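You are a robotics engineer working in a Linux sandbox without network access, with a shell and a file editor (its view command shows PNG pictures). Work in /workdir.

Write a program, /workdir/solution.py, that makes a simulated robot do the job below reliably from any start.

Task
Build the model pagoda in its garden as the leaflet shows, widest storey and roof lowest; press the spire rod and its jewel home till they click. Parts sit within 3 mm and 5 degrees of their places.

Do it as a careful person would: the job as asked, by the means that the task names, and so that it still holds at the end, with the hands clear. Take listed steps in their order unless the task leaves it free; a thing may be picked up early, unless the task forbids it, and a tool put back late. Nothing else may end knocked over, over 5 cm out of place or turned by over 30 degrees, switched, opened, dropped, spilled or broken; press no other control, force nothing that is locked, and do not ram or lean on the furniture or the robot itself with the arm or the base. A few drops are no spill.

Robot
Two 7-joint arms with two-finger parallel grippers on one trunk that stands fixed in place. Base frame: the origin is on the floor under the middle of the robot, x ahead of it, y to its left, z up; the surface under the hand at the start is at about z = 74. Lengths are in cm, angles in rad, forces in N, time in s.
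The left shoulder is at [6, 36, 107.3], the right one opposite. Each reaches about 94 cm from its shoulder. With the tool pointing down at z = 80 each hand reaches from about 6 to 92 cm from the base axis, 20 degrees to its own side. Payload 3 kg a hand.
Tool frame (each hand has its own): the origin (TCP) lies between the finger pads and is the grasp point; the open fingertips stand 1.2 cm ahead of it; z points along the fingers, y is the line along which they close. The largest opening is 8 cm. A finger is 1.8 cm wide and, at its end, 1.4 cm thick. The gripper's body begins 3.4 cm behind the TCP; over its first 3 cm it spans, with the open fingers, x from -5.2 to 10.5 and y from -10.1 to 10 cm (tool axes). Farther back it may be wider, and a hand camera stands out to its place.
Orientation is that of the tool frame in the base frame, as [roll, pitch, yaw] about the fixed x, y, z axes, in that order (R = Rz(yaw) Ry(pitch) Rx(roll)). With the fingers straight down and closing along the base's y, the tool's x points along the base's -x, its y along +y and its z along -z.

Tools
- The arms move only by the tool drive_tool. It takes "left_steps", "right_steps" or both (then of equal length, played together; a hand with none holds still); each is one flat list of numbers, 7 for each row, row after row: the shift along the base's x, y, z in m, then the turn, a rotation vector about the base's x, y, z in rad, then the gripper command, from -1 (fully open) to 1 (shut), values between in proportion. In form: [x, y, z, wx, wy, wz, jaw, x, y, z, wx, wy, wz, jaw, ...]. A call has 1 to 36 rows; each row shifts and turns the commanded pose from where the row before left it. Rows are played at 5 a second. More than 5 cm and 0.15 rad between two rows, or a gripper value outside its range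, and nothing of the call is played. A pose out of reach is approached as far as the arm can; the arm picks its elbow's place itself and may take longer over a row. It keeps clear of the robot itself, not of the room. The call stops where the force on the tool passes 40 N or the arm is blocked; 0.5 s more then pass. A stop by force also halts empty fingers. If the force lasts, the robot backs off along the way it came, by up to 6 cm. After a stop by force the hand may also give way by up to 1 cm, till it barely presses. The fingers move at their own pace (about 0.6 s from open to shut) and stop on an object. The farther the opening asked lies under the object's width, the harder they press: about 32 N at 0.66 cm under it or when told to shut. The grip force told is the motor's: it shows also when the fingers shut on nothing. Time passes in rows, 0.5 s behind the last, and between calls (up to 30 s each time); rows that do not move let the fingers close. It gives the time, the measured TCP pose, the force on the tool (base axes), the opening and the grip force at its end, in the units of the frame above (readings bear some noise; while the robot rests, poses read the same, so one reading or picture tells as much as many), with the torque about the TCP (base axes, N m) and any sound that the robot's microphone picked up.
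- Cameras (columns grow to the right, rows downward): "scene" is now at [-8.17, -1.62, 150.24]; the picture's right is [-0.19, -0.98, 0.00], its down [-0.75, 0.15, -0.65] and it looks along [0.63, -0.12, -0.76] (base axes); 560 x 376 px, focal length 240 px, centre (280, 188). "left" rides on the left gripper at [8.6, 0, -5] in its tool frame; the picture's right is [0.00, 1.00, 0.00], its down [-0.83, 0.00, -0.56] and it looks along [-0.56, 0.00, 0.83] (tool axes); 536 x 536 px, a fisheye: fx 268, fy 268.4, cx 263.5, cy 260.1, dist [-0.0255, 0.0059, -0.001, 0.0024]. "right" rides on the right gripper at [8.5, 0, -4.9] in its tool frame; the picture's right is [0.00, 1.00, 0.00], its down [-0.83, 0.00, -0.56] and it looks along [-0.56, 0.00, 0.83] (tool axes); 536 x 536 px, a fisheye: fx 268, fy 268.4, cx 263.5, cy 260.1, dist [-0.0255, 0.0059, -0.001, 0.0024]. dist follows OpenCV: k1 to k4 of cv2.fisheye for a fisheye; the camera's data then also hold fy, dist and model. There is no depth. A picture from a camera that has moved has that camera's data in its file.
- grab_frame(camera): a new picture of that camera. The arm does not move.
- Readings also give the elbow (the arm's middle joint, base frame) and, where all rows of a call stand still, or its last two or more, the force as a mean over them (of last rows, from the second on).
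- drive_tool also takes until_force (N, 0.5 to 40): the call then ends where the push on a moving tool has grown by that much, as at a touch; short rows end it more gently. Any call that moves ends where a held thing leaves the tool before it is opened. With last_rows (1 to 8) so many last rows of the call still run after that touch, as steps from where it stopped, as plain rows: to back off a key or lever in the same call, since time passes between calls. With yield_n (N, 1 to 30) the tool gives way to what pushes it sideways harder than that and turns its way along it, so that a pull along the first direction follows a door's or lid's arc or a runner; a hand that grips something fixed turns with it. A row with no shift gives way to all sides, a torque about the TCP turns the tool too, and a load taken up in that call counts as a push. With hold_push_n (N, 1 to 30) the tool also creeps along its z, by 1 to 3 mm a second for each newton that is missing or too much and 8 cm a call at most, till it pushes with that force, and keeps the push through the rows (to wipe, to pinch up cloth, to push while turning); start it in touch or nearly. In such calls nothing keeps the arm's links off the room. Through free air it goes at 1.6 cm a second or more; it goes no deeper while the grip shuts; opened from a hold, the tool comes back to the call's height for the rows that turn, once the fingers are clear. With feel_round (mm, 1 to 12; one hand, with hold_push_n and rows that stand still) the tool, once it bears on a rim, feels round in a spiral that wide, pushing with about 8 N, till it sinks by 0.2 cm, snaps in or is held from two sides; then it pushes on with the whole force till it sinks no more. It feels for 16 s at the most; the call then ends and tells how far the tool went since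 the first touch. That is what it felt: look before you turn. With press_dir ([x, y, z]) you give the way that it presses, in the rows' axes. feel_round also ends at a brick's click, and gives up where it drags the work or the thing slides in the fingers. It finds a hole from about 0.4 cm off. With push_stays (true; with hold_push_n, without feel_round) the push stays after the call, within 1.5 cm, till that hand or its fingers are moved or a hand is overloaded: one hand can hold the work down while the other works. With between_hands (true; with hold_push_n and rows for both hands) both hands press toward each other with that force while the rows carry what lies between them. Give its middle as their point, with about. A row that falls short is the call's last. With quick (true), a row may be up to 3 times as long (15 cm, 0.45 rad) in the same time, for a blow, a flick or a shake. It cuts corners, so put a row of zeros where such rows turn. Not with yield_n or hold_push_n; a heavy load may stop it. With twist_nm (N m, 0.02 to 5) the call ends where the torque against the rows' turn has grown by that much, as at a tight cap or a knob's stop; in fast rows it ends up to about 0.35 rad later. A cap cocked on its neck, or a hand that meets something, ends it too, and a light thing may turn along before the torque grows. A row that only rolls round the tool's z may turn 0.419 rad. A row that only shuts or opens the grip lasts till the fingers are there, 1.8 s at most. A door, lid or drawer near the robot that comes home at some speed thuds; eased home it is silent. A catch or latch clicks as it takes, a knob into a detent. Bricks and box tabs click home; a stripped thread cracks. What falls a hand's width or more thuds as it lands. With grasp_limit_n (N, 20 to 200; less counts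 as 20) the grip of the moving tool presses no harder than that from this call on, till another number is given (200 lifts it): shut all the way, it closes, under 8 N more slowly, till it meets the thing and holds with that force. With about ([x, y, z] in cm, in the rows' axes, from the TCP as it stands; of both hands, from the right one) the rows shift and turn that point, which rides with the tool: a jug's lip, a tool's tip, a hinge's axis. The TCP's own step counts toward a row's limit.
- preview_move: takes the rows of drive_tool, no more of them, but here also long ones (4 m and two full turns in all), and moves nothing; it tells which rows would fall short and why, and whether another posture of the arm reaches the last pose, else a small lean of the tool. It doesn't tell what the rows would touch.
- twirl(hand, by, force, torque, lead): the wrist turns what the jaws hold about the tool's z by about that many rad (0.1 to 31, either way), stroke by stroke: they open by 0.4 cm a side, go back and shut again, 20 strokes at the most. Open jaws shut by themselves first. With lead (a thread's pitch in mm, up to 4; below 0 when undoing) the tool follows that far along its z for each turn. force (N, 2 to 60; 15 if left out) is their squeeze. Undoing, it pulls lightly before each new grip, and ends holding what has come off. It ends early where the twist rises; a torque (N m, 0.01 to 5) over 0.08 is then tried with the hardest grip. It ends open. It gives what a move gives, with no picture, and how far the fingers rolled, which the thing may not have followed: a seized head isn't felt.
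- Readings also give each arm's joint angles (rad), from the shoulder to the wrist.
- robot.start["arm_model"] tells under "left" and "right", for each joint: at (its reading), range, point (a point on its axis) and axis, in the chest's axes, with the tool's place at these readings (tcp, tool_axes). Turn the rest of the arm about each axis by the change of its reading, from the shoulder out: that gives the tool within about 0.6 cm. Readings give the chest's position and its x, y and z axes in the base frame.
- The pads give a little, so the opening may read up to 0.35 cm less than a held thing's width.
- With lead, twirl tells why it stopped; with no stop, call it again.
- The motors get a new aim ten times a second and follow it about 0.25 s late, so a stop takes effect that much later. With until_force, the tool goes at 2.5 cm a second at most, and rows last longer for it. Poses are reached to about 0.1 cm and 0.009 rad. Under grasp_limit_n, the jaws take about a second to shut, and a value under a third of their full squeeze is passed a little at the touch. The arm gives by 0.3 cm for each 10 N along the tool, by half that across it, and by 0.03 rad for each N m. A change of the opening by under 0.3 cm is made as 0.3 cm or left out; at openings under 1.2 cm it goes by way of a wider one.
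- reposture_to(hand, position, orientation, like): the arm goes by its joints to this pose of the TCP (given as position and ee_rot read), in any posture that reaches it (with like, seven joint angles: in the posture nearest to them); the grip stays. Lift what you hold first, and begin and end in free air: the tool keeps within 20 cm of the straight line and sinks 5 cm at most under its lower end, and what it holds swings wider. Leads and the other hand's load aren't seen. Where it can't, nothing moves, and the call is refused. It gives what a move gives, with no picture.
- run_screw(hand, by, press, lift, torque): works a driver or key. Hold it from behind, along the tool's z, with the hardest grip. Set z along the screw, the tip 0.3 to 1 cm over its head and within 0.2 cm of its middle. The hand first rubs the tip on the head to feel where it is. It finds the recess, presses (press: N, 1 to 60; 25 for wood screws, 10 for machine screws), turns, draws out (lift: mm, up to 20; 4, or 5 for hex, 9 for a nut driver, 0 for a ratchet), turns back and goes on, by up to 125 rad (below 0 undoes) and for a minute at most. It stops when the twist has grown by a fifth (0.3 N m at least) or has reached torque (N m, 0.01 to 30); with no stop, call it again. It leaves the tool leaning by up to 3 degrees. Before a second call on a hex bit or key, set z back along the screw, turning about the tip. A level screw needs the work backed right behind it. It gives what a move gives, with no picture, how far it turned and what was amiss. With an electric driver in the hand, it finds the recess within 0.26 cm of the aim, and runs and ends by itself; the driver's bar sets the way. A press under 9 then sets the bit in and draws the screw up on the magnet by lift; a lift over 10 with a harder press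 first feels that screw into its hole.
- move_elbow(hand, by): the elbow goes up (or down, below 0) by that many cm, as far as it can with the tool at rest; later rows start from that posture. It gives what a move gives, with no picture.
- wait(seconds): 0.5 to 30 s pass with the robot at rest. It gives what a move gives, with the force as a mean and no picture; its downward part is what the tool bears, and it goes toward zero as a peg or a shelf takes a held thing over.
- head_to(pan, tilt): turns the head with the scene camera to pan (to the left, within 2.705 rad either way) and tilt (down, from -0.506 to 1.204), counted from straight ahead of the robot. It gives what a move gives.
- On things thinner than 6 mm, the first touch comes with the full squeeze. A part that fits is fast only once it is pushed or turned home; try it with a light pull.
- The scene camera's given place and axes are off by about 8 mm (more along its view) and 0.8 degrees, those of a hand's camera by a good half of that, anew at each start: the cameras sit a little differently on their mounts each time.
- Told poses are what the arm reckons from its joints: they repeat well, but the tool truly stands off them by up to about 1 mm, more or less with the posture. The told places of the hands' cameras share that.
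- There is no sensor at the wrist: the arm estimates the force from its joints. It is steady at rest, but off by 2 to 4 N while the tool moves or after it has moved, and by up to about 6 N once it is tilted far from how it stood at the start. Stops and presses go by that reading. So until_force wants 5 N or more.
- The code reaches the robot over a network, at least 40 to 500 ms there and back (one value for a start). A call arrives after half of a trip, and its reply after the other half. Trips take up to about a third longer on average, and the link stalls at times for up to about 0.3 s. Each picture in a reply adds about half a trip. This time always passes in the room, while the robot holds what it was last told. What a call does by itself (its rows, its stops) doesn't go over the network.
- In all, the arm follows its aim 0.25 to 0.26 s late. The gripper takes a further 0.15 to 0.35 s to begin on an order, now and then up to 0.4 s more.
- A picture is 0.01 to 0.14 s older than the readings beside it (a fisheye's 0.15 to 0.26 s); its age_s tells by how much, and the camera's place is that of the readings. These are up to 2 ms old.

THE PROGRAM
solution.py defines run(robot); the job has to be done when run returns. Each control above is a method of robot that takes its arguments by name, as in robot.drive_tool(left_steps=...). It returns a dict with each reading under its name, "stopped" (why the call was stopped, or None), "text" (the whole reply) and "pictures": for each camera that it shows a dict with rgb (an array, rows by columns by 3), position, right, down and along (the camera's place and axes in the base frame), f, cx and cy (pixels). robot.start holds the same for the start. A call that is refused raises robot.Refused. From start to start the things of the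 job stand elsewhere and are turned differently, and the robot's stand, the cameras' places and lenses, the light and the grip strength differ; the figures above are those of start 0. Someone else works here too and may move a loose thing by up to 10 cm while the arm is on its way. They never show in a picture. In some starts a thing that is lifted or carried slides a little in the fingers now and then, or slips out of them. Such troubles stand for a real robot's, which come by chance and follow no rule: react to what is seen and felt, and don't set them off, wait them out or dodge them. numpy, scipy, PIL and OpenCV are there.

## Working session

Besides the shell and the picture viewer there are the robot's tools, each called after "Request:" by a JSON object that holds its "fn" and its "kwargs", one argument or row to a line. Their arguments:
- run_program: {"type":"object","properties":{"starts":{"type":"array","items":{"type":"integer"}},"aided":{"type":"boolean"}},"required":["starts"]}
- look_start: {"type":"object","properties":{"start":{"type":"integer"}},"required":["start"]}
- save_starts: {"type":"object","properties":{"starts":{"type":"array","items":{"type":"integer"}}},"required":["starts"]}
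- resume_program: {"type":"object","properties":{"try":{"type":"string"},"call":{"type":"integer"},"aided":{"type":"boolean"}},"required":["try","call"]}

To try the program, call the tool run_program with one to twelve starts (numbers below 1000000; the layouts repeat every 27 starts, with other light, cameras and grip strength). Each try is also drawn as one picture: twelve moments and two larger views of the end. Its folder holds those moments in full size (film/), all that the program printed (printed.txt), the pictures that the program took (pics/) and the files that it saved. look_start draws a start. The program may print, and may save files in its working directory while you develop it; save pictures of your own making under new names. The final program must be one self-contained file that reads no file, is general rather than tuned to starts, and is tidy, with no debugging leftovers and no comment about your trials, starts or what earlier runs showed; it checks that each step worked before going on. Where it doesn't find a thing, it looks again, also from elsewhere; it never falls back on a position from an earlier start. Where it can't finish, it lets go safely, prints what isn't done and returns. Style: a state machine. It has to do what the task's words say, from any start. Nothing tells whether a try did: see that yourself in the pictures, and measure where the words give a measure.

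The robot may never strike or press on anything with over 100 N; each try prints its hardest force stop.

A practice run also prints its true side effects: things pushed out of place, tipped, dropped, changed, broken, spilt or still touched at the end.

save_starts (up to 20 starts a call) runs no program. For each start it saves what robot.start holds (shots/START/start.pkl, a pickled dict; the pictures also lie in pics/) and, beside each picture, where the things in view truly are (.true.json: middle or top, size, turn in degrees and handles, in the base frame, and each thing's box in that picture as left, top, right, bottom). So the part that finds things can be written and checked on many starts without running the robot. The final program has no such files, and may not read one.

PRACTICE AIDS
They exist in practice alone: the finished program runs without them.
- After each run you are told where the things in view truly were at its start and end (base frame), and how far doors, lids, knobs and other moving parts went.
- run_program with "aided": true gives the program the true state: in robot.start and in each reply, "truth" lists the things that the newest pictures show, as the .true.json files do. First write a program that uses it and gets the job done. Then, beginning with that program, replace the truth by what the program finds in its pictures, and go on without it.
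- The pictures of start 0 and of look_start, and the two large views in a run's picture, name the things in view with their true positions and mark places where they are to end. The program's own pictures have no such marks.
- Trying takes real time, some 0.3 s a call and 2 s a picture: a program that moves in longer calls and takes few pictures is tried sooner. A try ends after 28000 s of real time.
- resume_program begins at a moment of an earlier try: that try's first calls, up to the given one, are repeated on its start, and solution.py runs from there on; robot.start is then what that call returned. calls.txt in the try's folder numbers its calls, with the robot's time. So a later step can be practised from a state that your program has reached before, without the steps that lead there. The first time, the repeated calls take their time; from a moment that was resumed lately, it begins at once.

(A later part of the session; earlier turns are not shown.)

```bash
cd /workdir; cat src/5_scene* src/6_plans*
```

```text
# ---------------------------------------------------------------- what is on the table

LEVEL = np.eye(3)[:2]


def patches(mask):
    """The pixels of each connected patch of a mask, the largest first."""
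    count, numbers, stats, _ = cv2.connectedComponentsWithStats(mask.astype(np.uint8))
    found = []
    for number in 1 + np.argsort(-stats[1:, cv2.CC_STAT_AREA])[:40]:
        left, top, wide, high, _ = stats[number]
        found.append(np.argwhere(numbers[top:top + high, left:left + wide] == number)[:, ::-1] + (left, top))
    return found


def spots_at(view, pixels, height):
    """Where the rays through these pixels come down to this height."""
    rays = view.lens.rays[view.index(pixels)] @ view.pose[:3, :3].T
    return view.eye + rays * ((view.eye[2] - height) / np.maximum(-rays[..., 2], 0.05))[..., None]


def spot_garden(view):
    """The garden as one picture shows it, or None."""
    lawns = [patch for patch in patches(view.labels == GREEN)[:2] if len(patch) > 1500]
    poses = []
    for lawn, ground in product(lawns, TABLE + np.linspace(-1.5, 1.5, 11)):
        (x, y), _, angle = cv2.minAreaRect(np.float32(spots_at(view, lawn, ground + LAWN)[:, :2]))
        poses += [frame((x, y, ground)) @ yawed(angle * DEGREE + side * QUARTER) for side in range(4)]
    matches = search(GARDEN, poses, grid(LEVEL, 1.2, 0.12), [view], [])[:4]
    for garden in matches:
        fit([Freedom([garden], frame(garden.middle), (1, 1, 1, 0.02, 0.02, 0.05))], [view], [], (5, 4, 3, 2, 2))
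        garden.quality = in_work_area(garden.middle) and agreement(garden, [view], []) or 0
    return max((garden for garden in matches if garden.quality > 0.5), key=lambda match: match.quality, default=None)


def calibrate(arm, garden, sightings):
    """Fits the arm's camera mount, so that views from all sides agree on where the garden is."""
    views = [view for view, _ in sightings]
    garden.pose = frame((*garden.pose[:2, 3], TABLE)) @ yawed(yaw_of(garden.pose))
    for view, seen in sightings:
        drift = inverse(view.told @ arm.mount) @ garden.pose @ inverse(seen.pose) @ view.pose
        view.drift = np.r_[drift[:3, 3], turn_between(np.eye(4), drift)]
    for reaches in (3, 2), (4, 3, 2, 2, 1.5):
        fit([Freedom([garden], garden.pose, (2, 2, 0.015, 0.001, 0.001, 0.05))], views, [], reaches, arm)
        for view in views:
            view.drift = np.zeros(6)


def spot_leaflet(views, garden):
    """The leaflet, found by its green plan of the garden, or None."""
    plan = placed(pitched(0.6), (0, -15, 5))
    matches = []
    for view in views:
        for patch in patches(view.labels == GREEN)[:6]:
            spot = spots_at(view, patch.mean(0), TABLE + plan[2])
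            if len(patch) > 150 and spot[0] > garden.middle[0] + 15 and length(spot - view.eye) < 45:
                poses = [frame(spot) @ yawed(yaw * DEGREE) @ frame(-plan) for yaw in range(-15, 16, 3)]
                matches += search(LEAFLET, poses, grid(LEVEL, 3, 0.25), [view], [])[:1]
    matches = sorted(matches, key=lambda match: -match.quality)[:3]
    for leaflet in matches:
        near = views_of(placed(leaflet.pose, plan), views, [], 4)
        fit([Freedom([leaflet], leaflet.pose, (1, 1, 0.2, 0.005, 0.05, 0.1))], near, [], (5, 4, 3, 2))
        leaflet.quality = agreement(leaflet, near, []) or 0
    return max((match for match in matches if match.quality > 0.3), key=lambda match: match.quality, default=None)


CLUES = {WOOD: [RACK, *ROOFS[:4]], RED: STOREYS, GREEN: [TREE], GOLD: [ROOFS[4], ROD, DOME, RINGS, JEWEL],
         STONE: [LANTERN, STAIR]}
LEAST_AREA = {WOOD: 3, RED: 2, GREEN: 2.5, GOLD: 0.7, STONE: 4.5}
PLAUSIBLE, CONVINCING = 0.45, 0.56


@dataclass(eq=False)
class Clue:
    """A patch of colour that no known thing explains."""
    view: View
    colour: int
    pixels: np.ndarray

    def __post_init__(self):
        self.centre = self.pixels.mean(0)
        self.spot = spots_at(self.view, self.centre, TABLE + (4 if self.colour == GREEN else 1.5))
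        self.distance = length(self.spot - self.view.eye)
        self.area = len(self.pixels) * (self.distance / self.view.lens.focal[0]) ** 2

    def covered_by(self, body):
        if length(self.spot - body.middle) > 25:
            return np.zeros(len(self.pixels), bool)
        solid, backdrop = silhouettes(self.view, [body])
        return grown(solid | backdrop & (self.colour == WOOD), 7)[self.view.index(self.pixels)]


def grown(mask, size):
    return cv2.dilate(np.uint8(mask), np.ones((size, size))) > 0


def silhouettes(view, bodies):
    """Masks of where the bodies show, and of the lawn and the rack, on which other things may lie."""
    masks = np.zeros((2, *view.labels.shape), bool)
    for body in bodies:
        pixels, _, colours = view.render(body, 3)
        backdrop = (colours == body.kind.colour) & (body.kind in (GARDEN, RACK))
        masks[backdrop.astype(int), pixels[:, 1], pixels[:, 0]] = True
    return grown(masks[0], 3), grown(masks[1], 3)


def clues_in(view, colours, bodies):
    solid, backdrop = silhouettes(view, [*bodies, *view.hands])
    for colour in colours:
        mask = (view.labels == colour) & ~grown(solid | backdrop & (colour in (WOOD, GREEN)), 7)
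        if colour == STONE:
            light = np.log(view.smoothed()[..., 1])
            mask &= cv2.GaussianBlur(abs(light - cv2.GaussianBlur(light, (0, 0), 2.2)), (0, 0), 2) > 0.016
            mask &= ~grown(solid, 15) & ~(grown(backdrop, 15) & grown(~backdrop, 9))
        mask = cv2.morphologyEx(np.uint8(mask), cv2.MORPH_OPEN, np.ones((4, 4) if colour in (WOOD, STONE) else (2, 2)))
        for patch in patches(cv2.morphologyEx(mask, cv2.MORPH_CLOSE, np.ones((5, 5)))):
            yield Clue(view, colour, patch)


def views_of(point, views, others, most=3):
    """The nearest views that show this point."""
    views = sorted(views, key=lambda view: length(view.eye - point))
    return [view for view in views if not view.hidden(point[None], others)[0]][:most]


def guesses(kind, clue, others):
    """Groups of resting poses that would put a thing of this kind under the clue."""
    grounds = [TABLE]
    for body in others:
        if body.kind in (GARDEN, RACK) and kind.shape.radius < 6:
            top = TABLE + (LAWN if body.kind is GARDEN else body.shape.high[2])
            local = placed(inverse(body.pose), spots_at(clue.view, clue.centre, top + 1))
            if (abs(local[:2]) < body.shape.high[:2] + 2).all():
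                grounds.append(top)
    for tip, ground in product(kind.tips, grounds):
        if kind is ROD and not tip:
            if ground == TABLE:
                continue
            ground -= 1.1
        period = 2 * np.pi if tip else 2 * np.pi / kind.fold if kind.fold else 0.01
        reach = kind.shape.radius if tip else length(kind.shape.high[:2])
        height = placed(kind.rest(tip, 0, 0, 0, ground), kind.shape.middle)[2] + (kind in ROOFS)
        x, y, _ = spots_at(clue.view, clue.centre, height)
        yield [kind.rest(tip, x, y, yaw, ground) for yaw in np.arange(0, period, np.clip(0.5 / reach, 0.03, 0.3))]


def identify(clue, views, others):
    """The thing that best explains a clue, or None."""
    views = [clue.view] + [view for view in views_of(clue.spot, views, []) if view is not clue.view][:2]
    spread = np.ptp(spots_at(clue.view, clue.pixels, TABLE + 1.5)[:, :2], axis=0).max()
    taken = np.array([other.middle for other in others if other.kind in PARTS] + [(0, 0, 0)])
    best, best_merit = None, 0
    for kind in CLUES[clue.colour]:
        if clue.colour == WOOD and (kind is RACK) != (clue.area > 45):
            continue
        reach = np.clip(spread / 2 - 0.5 * kind.shape.radius, 0.9, 3.5) + (kind is RACK or clue.colour == STONE)
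        for poses in guesses(kind, clue, others):
            shifts = grid(LEVEL, reach, 0.2)
            shifts = shifts[length(placed(poses[0], kind.shape.middle) + shifts[:, None] - taken).min(1) > 1.5]
            if len(shifts):
                body = best_fit(search(kind, poses, shifts, views[:2], others)[:8 if kind is TREE else 2], views, others)
                covered = clue.covered_by(body).mean()
                merit = body.quality * (0.6 + 0.4 * covered)
                if merit > best_merit and covered > 0.25 and length(body.middle - taken).min() > 1.3:
                    best, best_merit = body, merit
    return best


def overlap(one, other):
    """Whether the core of one body would lie well inside the other."""
    core = placed(inverse(other.pose) @ one.pose, (one.shape.skin + one.shape.middle) / 2)
    top = np.minimum(other.shape.high, (99, 99, LAWN if other.kind is GARDEN else 99))
    return other.kind is not LEAFLET and ((core > other.shape.low) & (core < top)).all(1).mean() > 0.3


class Scene:
    """What is known of the things in the room."""

    def __init__(self, garden):
        self.garden, garden.built = garden, True
        self.bodies = [garden]
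        self.middle = garden.middle[:2]

    def on_table(self, spot):
        return (abs(spot[:2] - self.middle - (1.5, 0)) < (36, 62)).all()

    def add(self, body):
        """Takes in a body unless a likelier one fills its place; tells whether it did."""
        rivals = [other for other in self.bodies if overlap(body, other) or body.kind is other.kind is RACK]
        if any(rival.built or rival.quality > body.quality for rival in rivals):
            return False
        self.bodies = [other for other in self.bodies if other not in rivals] + [body]
        return True

    def all_of(self, kind):
        return [body for body in self.bodies if body.kind is kind]

    def lacks(self, colour):
        return any(len(self.all_of(kind)) < kind.count for kind in CLUES[colour])

    def missing(self):
        return [kind for kind in PARTS if len(self.all_of(kind)) < kind.count]

    def doubtful(self):
        """Loose things of which there seem to be too many, while their like is missing."""
        kinds = [kind for colour in CLUES if self.lacks(colour) for kind in CLUES[colour]]
        return sorted((body for body in self.bodies if body.kind in kinds and not body.built
                       and len(self.all_of(body.kind)) > body.kind.count), key=lambda body: body.quality)

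    def forget(self, body):
        self.bodies = [other for other in self.bodies if other is not body]

    def update(self, views):
        self.review(views)
        self.discover(views, 35)

    def model(self):
        """The garden and all that is built on it, free to move a little as one."""
        built = [body for body in self.bodies if body.built]
        level = levelled(self.garden.pose) @ inverse(self.garden.pose)
        for body in built:
            body.pose = level @ body.pose
        return Freedom(built, frame(built[-1].middle), (0.5, 0.5, 0.2, 0.002, 0.002, 0.03))

    def locate_model(self, views):
        """Fits the model to the views, wherever near by it may have been pushed; tells whether they show it."""
        garden = self.garden
        starts = {body: body.pose for body in self.model().bodies}
        fit([self.model()], views, self.bodies, (5, 4, 3, 2))
        best = agreement(garden, views, self.bodies) or 0, [body.pose for body in starts]
        if best[0] < PLAUSIBLE:
            poses = [starts[garden] @ yawed(yaw * DEGREE) for yaw in range(-30, 31, 2)]
            for match in search(GARDEN, poses, grid(LEVEL, 11, 0.2), views, [])[:3]:
                for body, pose in starts.items():
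                    body.pose = match.pose @ inverse(starts[garden]) @ pose
                fit([self.model()], views, self.bodies, (6, 5, 4, 3, 2))
                tried = agreement(garden, views, self.bodies) or 0, [body.pose for body in starts]
                best = max(best, tried, key=lambda outcome: outcome[0])
        for body, pose in zip(starts, best[1] if best[0] > 0.3 else starts.values()):
            body.pose = pose
        return best[0] > 0.3

    def discover(self, views, reach=42):
        """Adds the missing things that these views show."""
        for colours in (WOOD,), (RED, GREEN, GOLD), (STONE,):
            colours = [colour for colour in colours if self.lacks(colour)]
            clues = [clue for view in views if colours for clue in clues_in(view, colours, self.bodies)]
            while clues := [clue for clue in clues if self.lacks(clue.colour) and clue.distance < reach
                            and self.on_table(clue.spot) and LEAST_AREA[clue.colour] < clue.area < 200]:
                clue = min(clues, key=lambda clue: clue.distance - 3 * np.sqrt(clue.area))
                body = identify(clue, views, self.bodies)
                if body and body.quality > CONVINCING and self.add(body):
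                    rests = [(each, each.pixels[~each.covered_by(body)]) for each in clues]
                    clues = [Clue(each.view, each.colour, rest) for each, rest in rests
                             if 0.25 * len(each.pixels) < len(rest) <= len(each.pixels) - (each is clue)]
                else:
                    clues.remove(clue)

    def review(self, views, reach=24):
        """Corrects the loose things that these views show well, and forgets those that are gone."""
        for body in [body for body in self.bodies if body.kind in PARTS and not body.built and not body.held]:
            others = [other for other in self.bodies if other is not body]
            skin = placed(body.pose, body.shape.skin)
            near = [view for view in views
                    if length(view.eye - body.middle) < reach and view.hidden(skin, others).mean() < 0.4]
            if near:
                poses = [turned_about(body.middle, (0, 0, yaw)) @ body.pose for yaw in (0, -0.12, 0.12)]
                matches = search(body.kind, poses, grid(LEVEL, 0.6, 0.1), near, others)[:1]
                match = best_fit([Body(body.kind, body.pose), *matches], near, others)
                body.pose, body.quality = match.pose, match.quality
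                if body.quality < PLAUSIBLE:
                    self.forget(body)

    def spheres(self, without=()):
        return np.vstack([body.spheres() for body in self.bodies if body not in without and not body.held])
# ---------------------------------------------------------------- plans

SPARE_OPENING = 1.3
HOVER = 4.5
AWKWARD = 3.5


@dataclass(eq=False)
class Slot:
    """A place in the model."""
    kind: Kind
    base: "Slot"             # the slot of the part that takes it
    seat: np.ndarray         # its pose on that part
    depth: float             # how far it slides home
    drop: float = 0.0        # how far above its seat it is let go
    snaps: bool = False
    body: Body = None
    tries: int = 0
    foreseen: bool = False

    @property
    def pose(self):
        return (self.base.body or self.base).pose @ self.seat

    @property
    def target(self):
        return self.pose @ lifted(self.drop)


def leaflet_steps(garden):
    ground = Slot(GARDEN, None, np.eye(4), 0, body=garden)
    sockets = [(TREE, TREE_SEAT), (STAIR, STAIR_SEAT)] + [(LANTERN, seat) for seat in LANTERN_SEATS]
    slots = [Slot(kind, ground, frame(seat), LAWN + 0.02 - seat[2]) for kind, seat in sockets]
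    below, seat, depth = ground, frame(PAGODA_SEAT), 1.04
    for storey, roof in zip(STOREYS, ROOFS):
        slots.append(Slot(storey, below, seat, depth))
        slots.append(Slot(roof, slots[-1], lifted(STOREY_HEIGHT - PLUG_LENGTH), PLUG_LENGTH))
        below, seat, depth = slots[-1], lifted(ROOF_DECK), 1.12
    rod, bare = Slot(ROD, below, lifted(CAP_TOP - ROD_DEPTH), ROD_DEPTH, snaps=True), ROD_LENGTH - ROD_DEPTH
    return slots + [rod, Slot(DOME, rod, lifted(ROD_DEPTH), bare, drop=1.3),
                    Slot(RINGS, rod, lifted(ROD_DEPTH + DOME_HEIGHT), bare - DOME_HEIGHT),
                    Slot(JEWEL, rod, lifted(ROD_LENGTH - JEWEL_DEPTH), JEWEL_DEPTH, snaps=True)]


@lru_cache(maxsize=None)
def holds_on(kind):
    """Tool poses on a part, by side and style, with the width between the pads and a cost for each."""
    pad = np.array(list(product(np.linspace(-0.7, 0.7, 8), [-6], np.linspace(-0.9, 1.0, 16))))
    styles = [(tilt * DEGREE, shift * way) for tilt in np.arange(-97.5, 98, 7.5) for shift in kind.shifts
              for way in ((np.sign(tilt),) if tilt else (1, -1) if shift else (1,))]
    own = Body(kind, np.eye(4)).spheres()
    tools, widths, costs = [], [], []
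    for side, (tilt, shift) in product(range(kind.sides), styles):
        width, floor = (values[side % len(values)] for values in (kind.widths, kind.floors))
        height = floor + 1.2 * abs(np.cos(tilt)) + 0.9 * abs(np.sin(tilt))
        tool = yawed(2 * np.pi * side / kind.sides) @ pointing((-shift, 0, height), 0, tilt)
        touch = kind.shape.cast(placed(tool, pad), np.tile(tool[:3, 1], (len(pad), 1)))[0].min()
        fits = OPEN - 1 > width < 12.2 - 2 * touch and box_gap(tool[None], PALM_BOXES + CAMERA_BOXES, own, -99)[0] > 0.1
        tools.append(tool)
        widths.append(width)
        costs.append(0.9 * abs(shift) / np.sqrt(width / 2) if fits else np.inf)
    return [np.reshape(values, (kind.sides, len(styles), *np.shape(values[0]))) for values in (tools, widths, costs)]


def crowding(arm, tool, joints, width, spheres, least=0.05):
    """A cost for how little room the hand has on its way down to a pose; inf if it has none."""
    way = np.array([lifted(height) @ tool for height in (0, 1.5, 4)])
    finger_gap = box_gap(way, finger_boxes(width) + finger_boxes(width + SPARE_OPENING), spheres).min()
    palm_gap = min(box_gap(way, PALM_BOXES + CAMERA_BOXES, spheres).min(), arm.link_gap(joints[None], spheres)[0] - 1)
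    if finger_gap < least or palm_gap < least + 0.25:
        return np.inf
    return 2 * max(0.6 - finger_gap, 0) + max(1.7 - palm_gap, 0)


class Reach:
    """For each hold, how awkward it is for an arm with the part at a pose; inf where it can't be done."""

    def __init__(self, arm, kind, pose, spheres, usable, picking):
        holds, self.widths, hold_costs = holds_on(kind)
        self.arm, self.kind, self.tools = arm, kind, pose @ holds
        self.spheres = spheres[length(spheres[:, :2] - pose[:2, 3]) < 45]
        tilts = np.arccos(np.clip(-self.tools[..., 2, 2], -1, 1)) / (30 * DEGREE)
        usable = usable & np.isfinite(hold_costs) & (abs(self.tools[..., 2, 1]) < 0.15) & (tilts < (1.9 if picking else 3.3))
        self.costs = np.where(usable, hold_costs + tilts + 0.3 * tilts ** 2 if picking else 0.3 * tilts, np.inf)
        self.joints, self.checked = np.zeros((*usable.shape, 7)), ~usable
        if usable.any():
            self.joints[usable], strain = arm.solve(self.tools[usable])
            self.costs[usable] += np.maximum(strain, arm.solve(lifted(HOVER) @ self.tools[usable])[1])
        for tool in arm.shunned:
            near = length(self.tools[..., :3, 3] - tool[:3, 3]) < 2.5
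            self.costs += 3 * near * np.exp(-((self.tools[..., :3, :3] - tool[:3, :3]) ** 2).sum((2, 3)) / 0.3)

    def check(self, *hold):
        """Adds the crowding to a hold's cost, once; tells whether that was still to do."""
        if self.checked[hold]:
            return False
        self.costs[hold] += crowding(self.arm, self.tools[hold], self.joints[hold], self.widths[hold], self.spheres)
        self.checked[hold] = True
        return True


@dataclass
class Transfer:
    """One arm takes a body by a hold and puts it down at a pose: in a slot, or else on the table."""
    arm: Arm
    body: Body
    hold: np.ndarray
    width: float
    target: np.ndarray
    slot: Slot
    cost: float


def as_lump(body):
    """The body as it lies, taken for a thing that may be pinched from any side."""
    corners = placed(body.pose, body.shape.corners)
    pose = frame((*body.middle[:2], corners[:, 2].min()))
    shape = Shape()
    shape.solid(UNSEEN, corners - pose[:3, 3])
    widths = 2 * abs(shape.corners[0] @ placed(yawed(QUARTER), circle(1, 0, 24)).T).max(0)
    return Body(Kind("lump", shape.finish(), UNSEEN, 0, tuple(widths), (0.15,), (0, 0.5)), pose)


class Planner:
    """Chooses arm and hold among these bodies, and where to set a part down when one hold won't do."""

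    def __init__(self, arms, bodies):
        self.arms, self.bodies = arms, bodies

    def spheres(self, without):
        return np.vstack([body.spheres() for body in self.bodies if body is not without])

    def picks(self, body, pose, kind=None):
        return [Reach(arm, kind or body.kind, pose, self.spheres(body), True, True) for arm in self.arms]

    def transfer(self, body, picks, target, slot=None):
        """The best way to bring a body to a target, or to a pose that looks the same; None if there is none."""
        kind, best = picks[0].kind, None
        holds, widths, _ = holds_on(kind)
        steps = range(0, kind.sides, kind.sides // (kind.fold or kind.sides)) if lean(target) < 0.5 else [0]
        turned_sides = np.add.outer(steps, range(kind.sides)) % kind.sides
        for pick in picks:
            usable = np.any([np.roll(np.isfinite(pick.costs), step, 0) for step in steps], 0)
            place = Reach(pick.arm, kind, target, self.spheres(body), usable, False)
            while (totals := pick.costs + place.costs[turned_sides]).min() < (best.cost if best else np.inf):
                step, side, style = np.unravel_index(totals.argmin(), totals.shape)
                if not pick.check(side, style) and not place.check(turned_sides[step, side], style):
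                    turned = target @ yawed(2 * np.pi * steps[step] / kind.sides)
                    best = Transfer(pick.arm, body, holds[side, style], widths[side, style], turned, slot, totals.min())
        return best

    def direct(self, body, pose, slot):
        return self.transfer(body, self.picks(body, pose), slot.target, slot)

    def free_spots(self, body, near):
        """Spots on the table with room for this body and a hand: handy ones near a point come first."""
        spheres = self.spheres(body)[::4]
        spots = np.array(list(product(np.arange(38, 72, 2.5), self.bodies[0].middle[1] + np.arange(-40, 41, 2.5))))
        room = np.array([length(spheres[:, :2] - spot).min() for spot in spots]) - body.shape.radius
        costs = length(spots - near[:2]) / 15 + abs(spots[:, 0] - 50) / 10 + np.maximum(8 - room, 0)
        chosen = []
        for spot in spots[room > 2][np.argsort(costs[room > 2])]:
            if len(chosen) < 3 and all(length(spot - other) > 12 for other in [*chosen, body.middle[:2]]):
                chosen.append(spot)
        return chosen

    def moves(self, body):
        """Transfers to free spots: those that leave the body upright first, then those that leave it lying."""
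        kind, picks = body.kind, self.picks(body, body.pose)
        tips = [0] * (kind is not ROD) + [tip for tip in kind.tips[1:] if abs(tip - lean(body.pose)) < 0.4]
        for tip, spot in product(tips, self.free_spots(body, body.middle)):
            yaws = range(0, 360, 45) if tip else range(0, 360, 90) if kind.fold == 1 else (0, 45) if kind.fold else (0,)
            transfers = [self.transfer(body, picks, kind.rest(tip, *spot, yaw * DEGREE)) for yaw in yaws]
            yield from sorted(filter(None, transfers), key=lambda transfer: transfer.cost)

    def pinch_out(self, body):
        """A transfer that moves the body to a free spot as it lies, pinched from whichever side has room."""
        lump = as_lump(body)
        picks, offset = self.picks(body, lump.pose, lump.kind), inverse(lump.pose) @ body.pose
        for spot in self.free_spots(body, body.middle):
            if transfer := self.transfer(body, picks, frame((*spot, TABLE))):
                return replace(transfer, hold=inverse(offset) @ transfer.hold, target=transfer.target @ offset)
        return None

    def fetch(self, body, slot, later, limit=np.inf):
        """A transfer to a spot from which the body can later go into its slot at a cost under the limit."""
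        ways = [(first.cost + second.cost, first) for first in islice(self.moves(body), 8)
                if (second := later.direct(body, first.target, slot)) and second.cost < limit]
        return min(ways, key=lambda way: way[0])[1] if ways else None

    def making_room(self, body):
        """A transfer that clears a neighbour out of the way of a body."""
        skin = body.spheres()[::5, None, :3]
        gaps = {other: length(other.spheres()[::3, :3] - skin).min() for other in self.bodies
                if other.kind in PARTS and other.kind is not ROD and not other.built and other is not body}
        for other in sorted((other for other in gaps if gaps[other] < 9), key=gaps.get):
            for transfer in self.moves(other):
                if length(transfer.target[:2, 3] - body.middle[:2]) > 14:
                    return transfer
        return None

    def choice(self, slot):
        """The loose part that best fills a slot, and its direct transfer if it has one."""
        bodies = sorted((body for body in self.bodies if body.kind is slot.kind and not body.built),
                        key=lambda body: -body.quality)[:slot.kind.count]
        return min(((body, self.direct(body, body.pose, slot)) for body in bodies),
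                   key=lambda pair: pair[1].cost if pair[1] else np.inf, default=(None, None))

    def detour(self, body, slot, later):
        return self.fetch(body, slot, later) or self.pinch_out(body) or self.making_room(body)

    def plan(self, slot):
        """The next transfer towards filling this slot, or None."""
        body, transfer = self.choice(slot)
        return transfer or body and self.detour(body, slot, self)

    def foresee(self, slots):
        """A transfer that fetches a part now which the growing model would cut off; None if there is none."""
        later = Planner(self.arms, list(self.bodies))
        for slot in slots:
            body, transfer = later.choice(slot)
            if body and not slot.foreseen:
                early = (self.detour(body, slot, later) if not transfer
                         else transfer.cost > AWKWARD and self.fetch(body, slot, later, transfer.cost - 1.5))
                if early:
                    return early
            slot.foreseen = True
            later.bodies = [other for other in later.bodies if other is not body] + [Body(slot.kind, slot.pose, built=True)]
        return None
```

```bash
cd /workdir; cat src/7_fitting* src/8_states*
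```

```text
# ---------------------------------------------------------------- bringing a part to its slot

def alike(kind, pose, near):
    """Of the poses in which the kind looks as it does at this one, the nearest to another."""
    yaw = yaw_of(inverse(pose) @ near)
    return pose @ yawed(yaw - wrapped(yaw, 2 * np.pi / kind.fold) if kind.fold else yaw)


def lookouts(observer, builder, slot, bodies, spheres):
    """Poses from which the observer sees how the builder's load meets its slot, the best first."""
    mouth = placed(slot.pose, (0, 0, slot.depth))
    skin = builder.load.shape.skin
    foot = skin[skin[:, 2] < 0.7]
    foot = placed(builder.load.pose, foot[::1 + len(foot) // 16])
    points = np.vstack([foot, foot - (0, 0, builder.load.pose[2, 3] - mouth[2] - 0.1)])
    screens = [builder.blind(False)] + [body for body in bodies if body not in (builder.load, slot.base.body)]
    sight = unit(placed(builder.pose, CAMERA) - mouth)
    best_rise = 12 if slot.kind in ROOFS else 22
    choices = list(product(range(0, 360, 15), (12, 22, 34), (20, 22, 24, 26, 29), (0, 16, 32)))
    tools = np.array([vantage(mouth, yaw * DEGREE, rise * DEGREE, distance, (56 - rise - upright) * DEGREE)
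                      for yaw, rise, distance, upright in choices])
    joints, costs = observer.solve(tools)
    eyes = tools[:, :3, :3] @ CAMERA + tools[:, :3, 3]
    costs += [abs(rise - best_rise) / 15 + distance / 6 + upright / 60 for _, rise, distance, upright in choices]
    costs += 3 * (unit(eyes - mouth) @ sight) ** 2
    weighed = np.zeros(len(tools), bool)
    while np.isfinite(costs.min()):
        i = costs.argmin()
        if weighed[i]:
            costs[i] = np.inf
            yield tools[i]
            continue
        weighed[i] = True
        gap = min(box_gap(tools[i:i + 1], hand_boxes(OPEN), spheres)[0], observer.link_gap(joints[i:i + 1], spheres)[0] - 1)
        costs[i] += 5 * blocked(eyes[i], points, screens).mean() + max(2 - gap, 0) if gap > 1.5 else np.inf


def in_hand(arm):
    """How a load may sit differently from what is thought."""
    def freedom(body):
        spin = 0.1 * abs(body.pose[:3, 2] @ arm.pose[:3, :3]) * (body.kind is TREE)
        return Freedom([body], arm.pose, (0.2, 0.08, 0.2, *(spin + (0.01, 0.025, 0.01))))
    return freedom


def measure_load(arm, views, others):
    """Finds where the load sits in the hand, allowing for a slip; tells whether it is there."""
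    body, tool = arm.load, arm.pose
    others = [other for other in others if other is not body]
    spins = np.arange(-40, 46, 10) * DEGREE if body.kind is TREE else [0]
    near = search(body.kind, [body.pose], grid(tool[:3, ::2].T, 0.3, 0.05), views, others)[0]
    matches = [Body(body.kind, body.pose)] + [Body(body.kind, near.pose @ yawed(spin)) for spin in spins]
    match = best_fit(matches, views, others, in_hand(arm))
    poses = [turned_about(tool[:3, 3], tool[:3, 1] * turn * DEGREE) @ match.pose for turn in range(-36, 37, 4)]
    slipped = search(body.kind, poses, grid(tool[:3, ::2].T, 1.2, 0.08), views, others)[:4]
    slipped = best_fit(slipped, views, others, in_hand(arm))
    if slipped.quality > match.quality + 0.07:
        match = slipped
    body.pose, body.quality = match.pose, match.quality
    arm.grip = inverse(tool) @ body.pose
    return body.quality > 0.35


def measure_joint(arm, slot, scene, views):
    """Fits the load, the model, and the part that is to take the load, all together."""
    freedoms, base = [in_hand(arm)(arm.load), scene.model()], slot.base.body
    if base is not scene.garden:
        give = 0.01 if base.kind is ROD else 1e-4
        freedoms.insert(0, Freedom([base], base.pose, (0.012, 0.012, 0.005, give, give, 0.003)))
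    fit(freedoms, views, scene.bodies, (3, 2, 1.5, 1.5))
    arm.grip = inverse(arm.pose) @ arm.load.pose


def measure_seating(body, slot, scene, views):
    """Finds a part that was let go at its slot; gives its pose relative to its seat."""
    def loosely(match):
        return Freedom([match], match.pose, (0.1, 0.1, 0.2, 0.02, 0.02, 0.02))

    others = [other for other in scene.bodies if other is not body]
    matches = [Body(body.kind, alike(body.kind, slot.pose, body.pose)), Body(body.kind, body.pose)]
    match = best_fit(matches, views, others, loosely)
    body.pose = match.pose
    fit([loosely(body), scene.model()], views, others, (3, 2, 1.5))
    body.quality = agreement(body, views, others) or 0
    return inverse(alike(body.kind, slot.pose, body.pose)) @ body.pose
# ---------------------------------------------------------------- the job

# Yaw, rise and tilt in degrees of the views round the garden, for the right arm; the left one's are mirrored.
CALIBRATION_VIEWS = [(0, 50, 0), (-55, 68, -15), (90, 35, 25), (172, 58, -5), (50, 70, -20)]
# Where to try next, in x and y, when a part meets the rim of its slot.
PECKS = [(0, 0), (0, 0), (1, 0), (-1, 0), (0, 1), (0, -1), (0.9, 0.9), (-0.9, -0.9), (0.9, -0.9), (-0.9, 0.9)]
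MOST_TRIES = 8
FAR, NEAR = 1.2, 0.35       # heights over a slot's mouth at which the load is measured


class Job:
    """The state machine. Each state is a method that returns the next one."""

    def __init__(self, robot):
        self.rig = Rig(robot)
        self.scene = self.slot = self.transfer = self.origin = None
        self.slots, self.views = [], []
        self.searches = self.pecks = self.looks = 0

    # ---- helpers

    @property
    def arm(self):
        return self.transfer.arm

    def obstacles(self):
        return self.scene.spheres() if self.scene else np.zeros((0, 4))

    def park(self, arm):
        return length(arm.pose[:3, 3] - arm.park[:3, 3]) < 2 or self.rig.travel(arm, arm.park, self.obstacles())

    def make_way(self, arm):
        """Parks the other arm, if need be after this one."""
        other = self.rig.other(arm)
        return self.park(other) or not arm.load and self.park(arm) and self.park(other)

    def look_from(self, arm, poses, most=None):
        """Views from those of the poses that the arm can get to."""
        self.make_way(arm)
        arm.asked = OPEN
        views = (self.rig.look(arm) for pose in poses if self.rig.travel(arm, pose, self.obstacles()))
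        return list(islice(views, most))

    def look_at(self, point, distance, yaw):
        """A view of a point, along about this yaw."""
        for arm in sorted(self.rig.arms, key=lambda arm: -arm.sign * (point[1] - self.scene.middle[1])):
            poses = [vantage(point, yaw + turn * DEGREE, 58 * DEGREE, distance * far, 0)
                     for far in (1, 1.3) for turn in (0, 50, -50, 110, -110, 180)]
            if views := self.look_from(arm, poses, 1):
                return views
        return []

    def look_both(self):
        return [self.rig.look(self.arm), self.rig.look(self.rig.other(self.arm))]

    def rise(self, height):
        self.rig.drive(self.arm, straight(self.arm.aim, lifted(height) @ self.arm.pose, 1))

    def let_go(self):
        """Opens the fingers and draws the hand up."""
        arm = self.arm
        if arm.load:
            arm.load.held, arm.load = False, None
        self.rig.set_jaws(arm, self.transfer.width + SPARE_OPENING)
        self.rise(HOVER)

    def has_room(self, tool):
        joints, strain = self.arm.solve(tool[None])
        spheres = self.scene.spheres([self.transfer.body])
        return strain[0] + crowding(self.arm, tool, joints[0], self.transfer.width, spheres, -0.15) < np.inf

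    def over_slot(self, height):
        """The tool pose that holds the load this high over its seat."""
        seat, load = self.slot.pose, self.arm.load
        twist = wrapped(yaw_of(inverse(seat) @ self.scene.garden.pose), QUARTER)
        seat = seat @ yawed(np.clip(twist, -0.004, 0.004))
        return alike(load.kind, seat, load.pose) @ lifted(height) @ inverse(self.arm.grip)

    def gap(self):
        """How far the load still is over its seat."""
        return (inverse(self.slot.pose) @ self.arm.load.pose)[2, 3]

    def push(self, height, force, stride=0.15):
        """Lowers the load along its slot's axis to this height over its seat, or till it meets this force."""
        goal = frame(self.slot.pose[:3, 2] * (height - self.gap())) @ self.arm.pose
        return self.rig.creep(self.arm, goal, stride, force)

    def retry(self, failed_tool=None):
        if failed_tool is not None:
            self.arm.shunned.append(failed_tool)
        self.slot.tries += 1
        return self.choose

    # ---- states: getting to know the table

    def find_garden(self):
        for arm in self.rig.arms:
            for pose in [arm.pose] + [pointing((50, y * arm.sign, TABLE + 28)) for y in (0, 25, 50)]:
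                for view in self.look_from(arm, [pose]):
                    if garden := spot_garden(view):
                        self.scene = Scene(garden)
                        return self.calibrate
        return self.finish

    def calibrate(self):
        """Looks at the garden from all sides to learn how each camera sits on its hand."""
        garden = self.scene.garden
        for arm in self.rig.arms[::-1]:
            centre = garden.middle + (0, 2 * arm.sign, 0)
            views = self.look_from(arm, [vantage(centre, -arm.sign * yaw * DEGREE, rise * DEGREE, 22, tilt * DEGREE)
                                         for yaw, rise, tilt in CALIBRATION_VIEWS])
            sightings = [(view, seen) for view in views if (seen := spot_garden(view))]
            if len(sightings) > 1:
                calibrate(arm, garden, sightings)
            self.views += views
        self.slots = leaflet_steps(garden)
        return self.survey

    def survey(self):
        for arm in self.rig.arms:
            y = self.scene.middle[1] + arm.sign * np.array([13, 13, 39, 39])
            self.views += self.look_from(arm, [pointing((*spot, TABLE + 20)) for spot in zip((45, 73, 73, 45), y)])
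        self.scene.bodies += filter(None, [spot_leaflet(self.views, self.scene.garden)])
        self.scene.discover(self.views)
        self.views = []
        return self.choose

    def search(self):
        """Looks again for what is missing: closely at doubtful things, then all over the table from a new side."""
        scene, yaw = self.scene, self.searches * 2.0
        self.searches += 1
        for body in scene.doubtful():
            if body in scene.doubtful():
                views = self.look_at(body.middle, 19, yaw) + self.look_at(body.middle, 19, yaw + 1.2)
                scene.forget(body)
                scene.discover(views, 30)
        last_seen = self.arm.pose[:3, 3] * (1, 1, 0) + (0, 0, TABLE) if self.transfer else scene.garden.middle
        spots = [np.array([x, scene.middle[1] + y, TABLE]) for x in (40, 60, 80) for y in (-44, -22, 0, 22, 44)]
        views = []
        for spot in [last_seen] + sorted(spots, key=lambda spot: length(spot - last_seen)):
            if not scene.missing():
                break
            views = views[-2:] + self.look_at(spot, 25, yaw)
            scene.review(views[-1:])
            scene.discover(views, 35)
        self.slot.tries += 2 * (self.slot.kind in scene.missing())
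        return self.choose

    # ---- states: taking a part

    def choose(self):
        """Plans the next transfer."""
        slots = [slot for slot in self.slots if not slot.body]
        if not slots or slots[0].tries >= MOST_TRIES:
            return self.finish
        self.slot, missing = slots[0], self.scene.missing()
        loose = [body for body in self.scene.all_of(self.slot.kind) if not body.built]
        if not loose or missing and not self.searches:
            return self.search
        planner = Planner(self.rig.arms, self.scene.bodies)
        transfer = not slots[-1].foreseen and planner.foresee(slots) or planner.plan(self.slot)
        if not transfer:
            self.scene.forget(loose[0])
            self.slot.tries += 2
            return self.search
        self.transfer = transfer
        return self.approach

    def approach(self):
        """Goes over the part and looks whether it still lies as planned."""
        arm, body, hold = self.arm, self.transfer.body, self.transfer.hold
        planned = body.pose @ hold
        self.make_way(arm)
        arm.asked = min(self.transfer.width + SPARE_OPENING, OPEN)
        if not self.rig.travel(arm, lifted(HOVER) @ planned, self.obstacles()):
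            return self.retry(planned)
        self.scene.update([self.rig.look(arm)])
        tool = body.pose @ hold
        moved = length(tool[:3, 3] - planned[:3, 3]) > 0.8 or length(turn_between(tool, planned)) > 0.2
        return self.grasp if body in self.scene.bodies and not moved and self.has_room(tool) else self.retry()

    def grasp(self):
        """Comes down on the part, shuts the fingers and lifts it."""
        arm, transfer = self.arm, self.transfer
        self.origin = transfer.body.pose @ transfer.hold
        self.rig.drive(arm, straight(arm.aim, lifted(HOVER) @ self.origin, 1))
        if self.rig.creep(arm, self.origin):
            self.rig.set_jaws(arm, 0)
            if (transfer.width - 0.4 if transfer.slot else 0.3) < arm.opening < transfer.width + 0.25:
                transfer.body.held, arm.load = True, transfer.body
                arm.grip, arm.width = inverse(transfer.hold), arm.opening
                self.rise(HOVER)
                self.pecks, self.looks, self.rig.clicked = 0, 0, False
                return self.carry
        arm.shunned.append(self.origin)
        return self.recover

    def recover(self):
        """The hand has missed or lost its part: looks for it afresh."""
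        self.let_go()
        self.scene.forget(self.transfer.body)
        self.scene.update([self.rig.look(self.arm)])
        return self.retry()

    def carry(self):
        arm, slot = self.arm, self.transfer.slot
        goal = self.transfer.target @ inverse(arm.grip)
        height = slot.depth - slot.drop + FAR if slot else FAR
        arrived = arm.holding and self.make_way(arm) and self.rig.travel(arm, lifted(height) @ goal, self.obstacles())
        if not arm.holding:
            return self.recover
        if not arrived:
            arm.shunned.append(goal)
            return self.take_back
        return self.watch if slot else self.set_down

    def take_back(self):
        """Brings a load that can't be placed back to where it came from."""
        self.slot.tries += 1
        self.make_way(self.arm)
        self.rig.travel(self.arm, lifted(2) @ self.origin, self.obstacles())
        return self.set_down if self.arm.holding else self.recover

    def set_down(self):
        """Lowers the load till it touches, and looks how it has come to rest."""
        arm = self.arm
        lowest = placed(arm.load.pose, arm.load.shape.corners)[:, 2].min()
        self.rig.creep(arm, lifted(TABLE - 0.15 - lowest) @ arm.pose, 0.25, 6)
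        self.let_go()
        self.scene.update([self.rig.look(arm)])
        return self.choose

    # ---- states: fitting it

    def watch(self):
        """Brings the other hand's camera beside the slot."""
        arm, slot = self.arm, self.slot
        observer = self.rig.other(arm)
        hand = np.vstack([arm.spheres(), arm.load.spheres()])
        stroke = [hand + (0, 0, height - FAR, 0) for height in (slot.drop - slot.depth, FAR, HOVER)]
        observer.asked = OPEN
        for pose in islice(lookouts(observer, arm, slot, self.scene.bodies, np.vstack([self.obstacles(), *stroke])), 40):
            if self.rig.travel(observer, pose, np.vstack([self.obstacles(), arm.load.spheres()])):
                break
        return self.align

    def align(self):
        """Measures the load against its slot, and steers it till it hangs just over the mouth."""
        arm, slot, scene = self.arm, self.slot, self.scene
        views, expected = self.look_both(), slot.pose
        self.looks += 1
        if not arm.holding:
            return self.recover
        if not scene.locate_model(views) or not measure_load(arm, views, scene.bodies) or self.looks > 6:
            return self.take_back
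        if length(slot.pose[:3, 3] - expected[:3, 3]) > 1:
            self.transfer.target = alike(slot.kind, slot.target, arm.load.pose)
            return self.carry
        measure_joint(arm, slot, scene, views)
        if not self.has_room(self.over_slot(slot.drop)):
            return self.take_back
        goal = self.over_slot(slot.depth + NEAR)
        miss = inverse(goal @ arm.grip) @ arm.load.pose
        if length(miss[:3, 3]) < 0.25 and length(turn_between(goal, arm.pose)) < 3 * DEGREE:
            return self.tip_in if slot.kind is STAIR else self.insert
        self.rig.steer(arm, goal)
        return self.align

    def insert(self):
        """Pushes the load home; after each stop it goes on from where the chamfers have led it."""
        slot = self.slot
        aside = np.array([*PECKS[self.pecks], 0]) * (0.14 if slot.kind.fold else 0.09)
        self.rig.steer(self.arm, frame(aside) @ self.over_slot(slot.depth + 0.2))
        for force in 8, 13, 16:
            if self.push(slot.drop - 0.15, force) or self.gap() < slot.drop + 0.25:
                break
        if self.gap() > slot.depth - 0.35:
            return self.back_off
        return self.press if slot.snaps else self.release

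    def tip_in(self):
        """Leads a part without chamfers in by one corner, and stands it up against the socket's walls."""
        arm, depth = self.arm, self.slot.depth
        seat = self.over_slot(0) @ arm.grip @ frame(np.array([*PECKS[self.pecks], 0]) * 0.1)

        def tool(x, y, z, tip):
            tipped = turned_about((-1.1, 1.49, 0.2), tip * np.array([-8, -12, 0]) * DEGREE)
            return seat @ frame((x, y, depth + z)) @ tipped @ inverse(arm.grip)

        self.rig.steer(arm, tool(0.25, -0.25, 0.3, 1))
        way = (0.25, -0.25, -0.2, 1), (-0.1, 0.07, -0.2, 1), (-0.15, 0.07, -0.2, 0), (-0.13, 0.04, -depth - 0.15, 0)
        for waypoint in way:
            if not self.rig.creep(arm, tool(*waypoint), 0.15, 10):
                break
        if 0.25 < self.gap() < depth - 0.1:
            self.push(-0.15, 16)
        return self.release if self.gap() < depth - 0.35 else self.back_off

    def back_off(self):
        """Lifts the load off the rim for another go."""
        self.rise(self.slot.depth + NEAR - min(self.gap(), self.slot.depth))
        self.pecks, self.looks = self.pecks + 1, 0
        return self.align if self.pecks < len(PECKS) else self.take_back

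    def press(self):
        """Presses harder and harder till the part clicks."""
        for force in 14, 20, 26, 32:
            if not self.rig.clicked:
                self.push(-1.8, force, 0.1)
        return self.release if self.rig.clicked else self.back_off

    def release(self):
        self.rig.drive(self.arm, [self.arm.pose])
        self.let_go()
        return self.verify

    def verify(self):
        """Looks whether the part sits in its slot."""
        slot, scene, body = self.slot, self.scene, self.transfer.body
        self.miss = miss = measure_seating(body, slot, scene, self.look_both())
        self.park(self.rig.other(self.arm))
        scene.forget(body)
        if body.quality < 0.3:
            return self.retry()
        scene.bodies.append(body)
        if length(miss[:2, 3]) > 0.3 or miss[2, 3] > slot.drop + 0.25:
            return self.retry()
        body.pose, body.built, slot.body = alike(body.kind, slot.pose, body.pose), True, body
        return self.choose

    def finish(self):
        """Takes the hands away and tells what isn't done."""
        for arm in self.rig.arms * 2:
            self.park(arm)
        undone = [slot.kind.name for slot in self.slots if not slot.body] if self.slots else ["garden not found"]
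        if undone:
            print("Not done:", ", ".join(undone))
        return None


def run(robot):
    job = Job(robot)
    state = job.find_garden
    while state:
        state = state()
```

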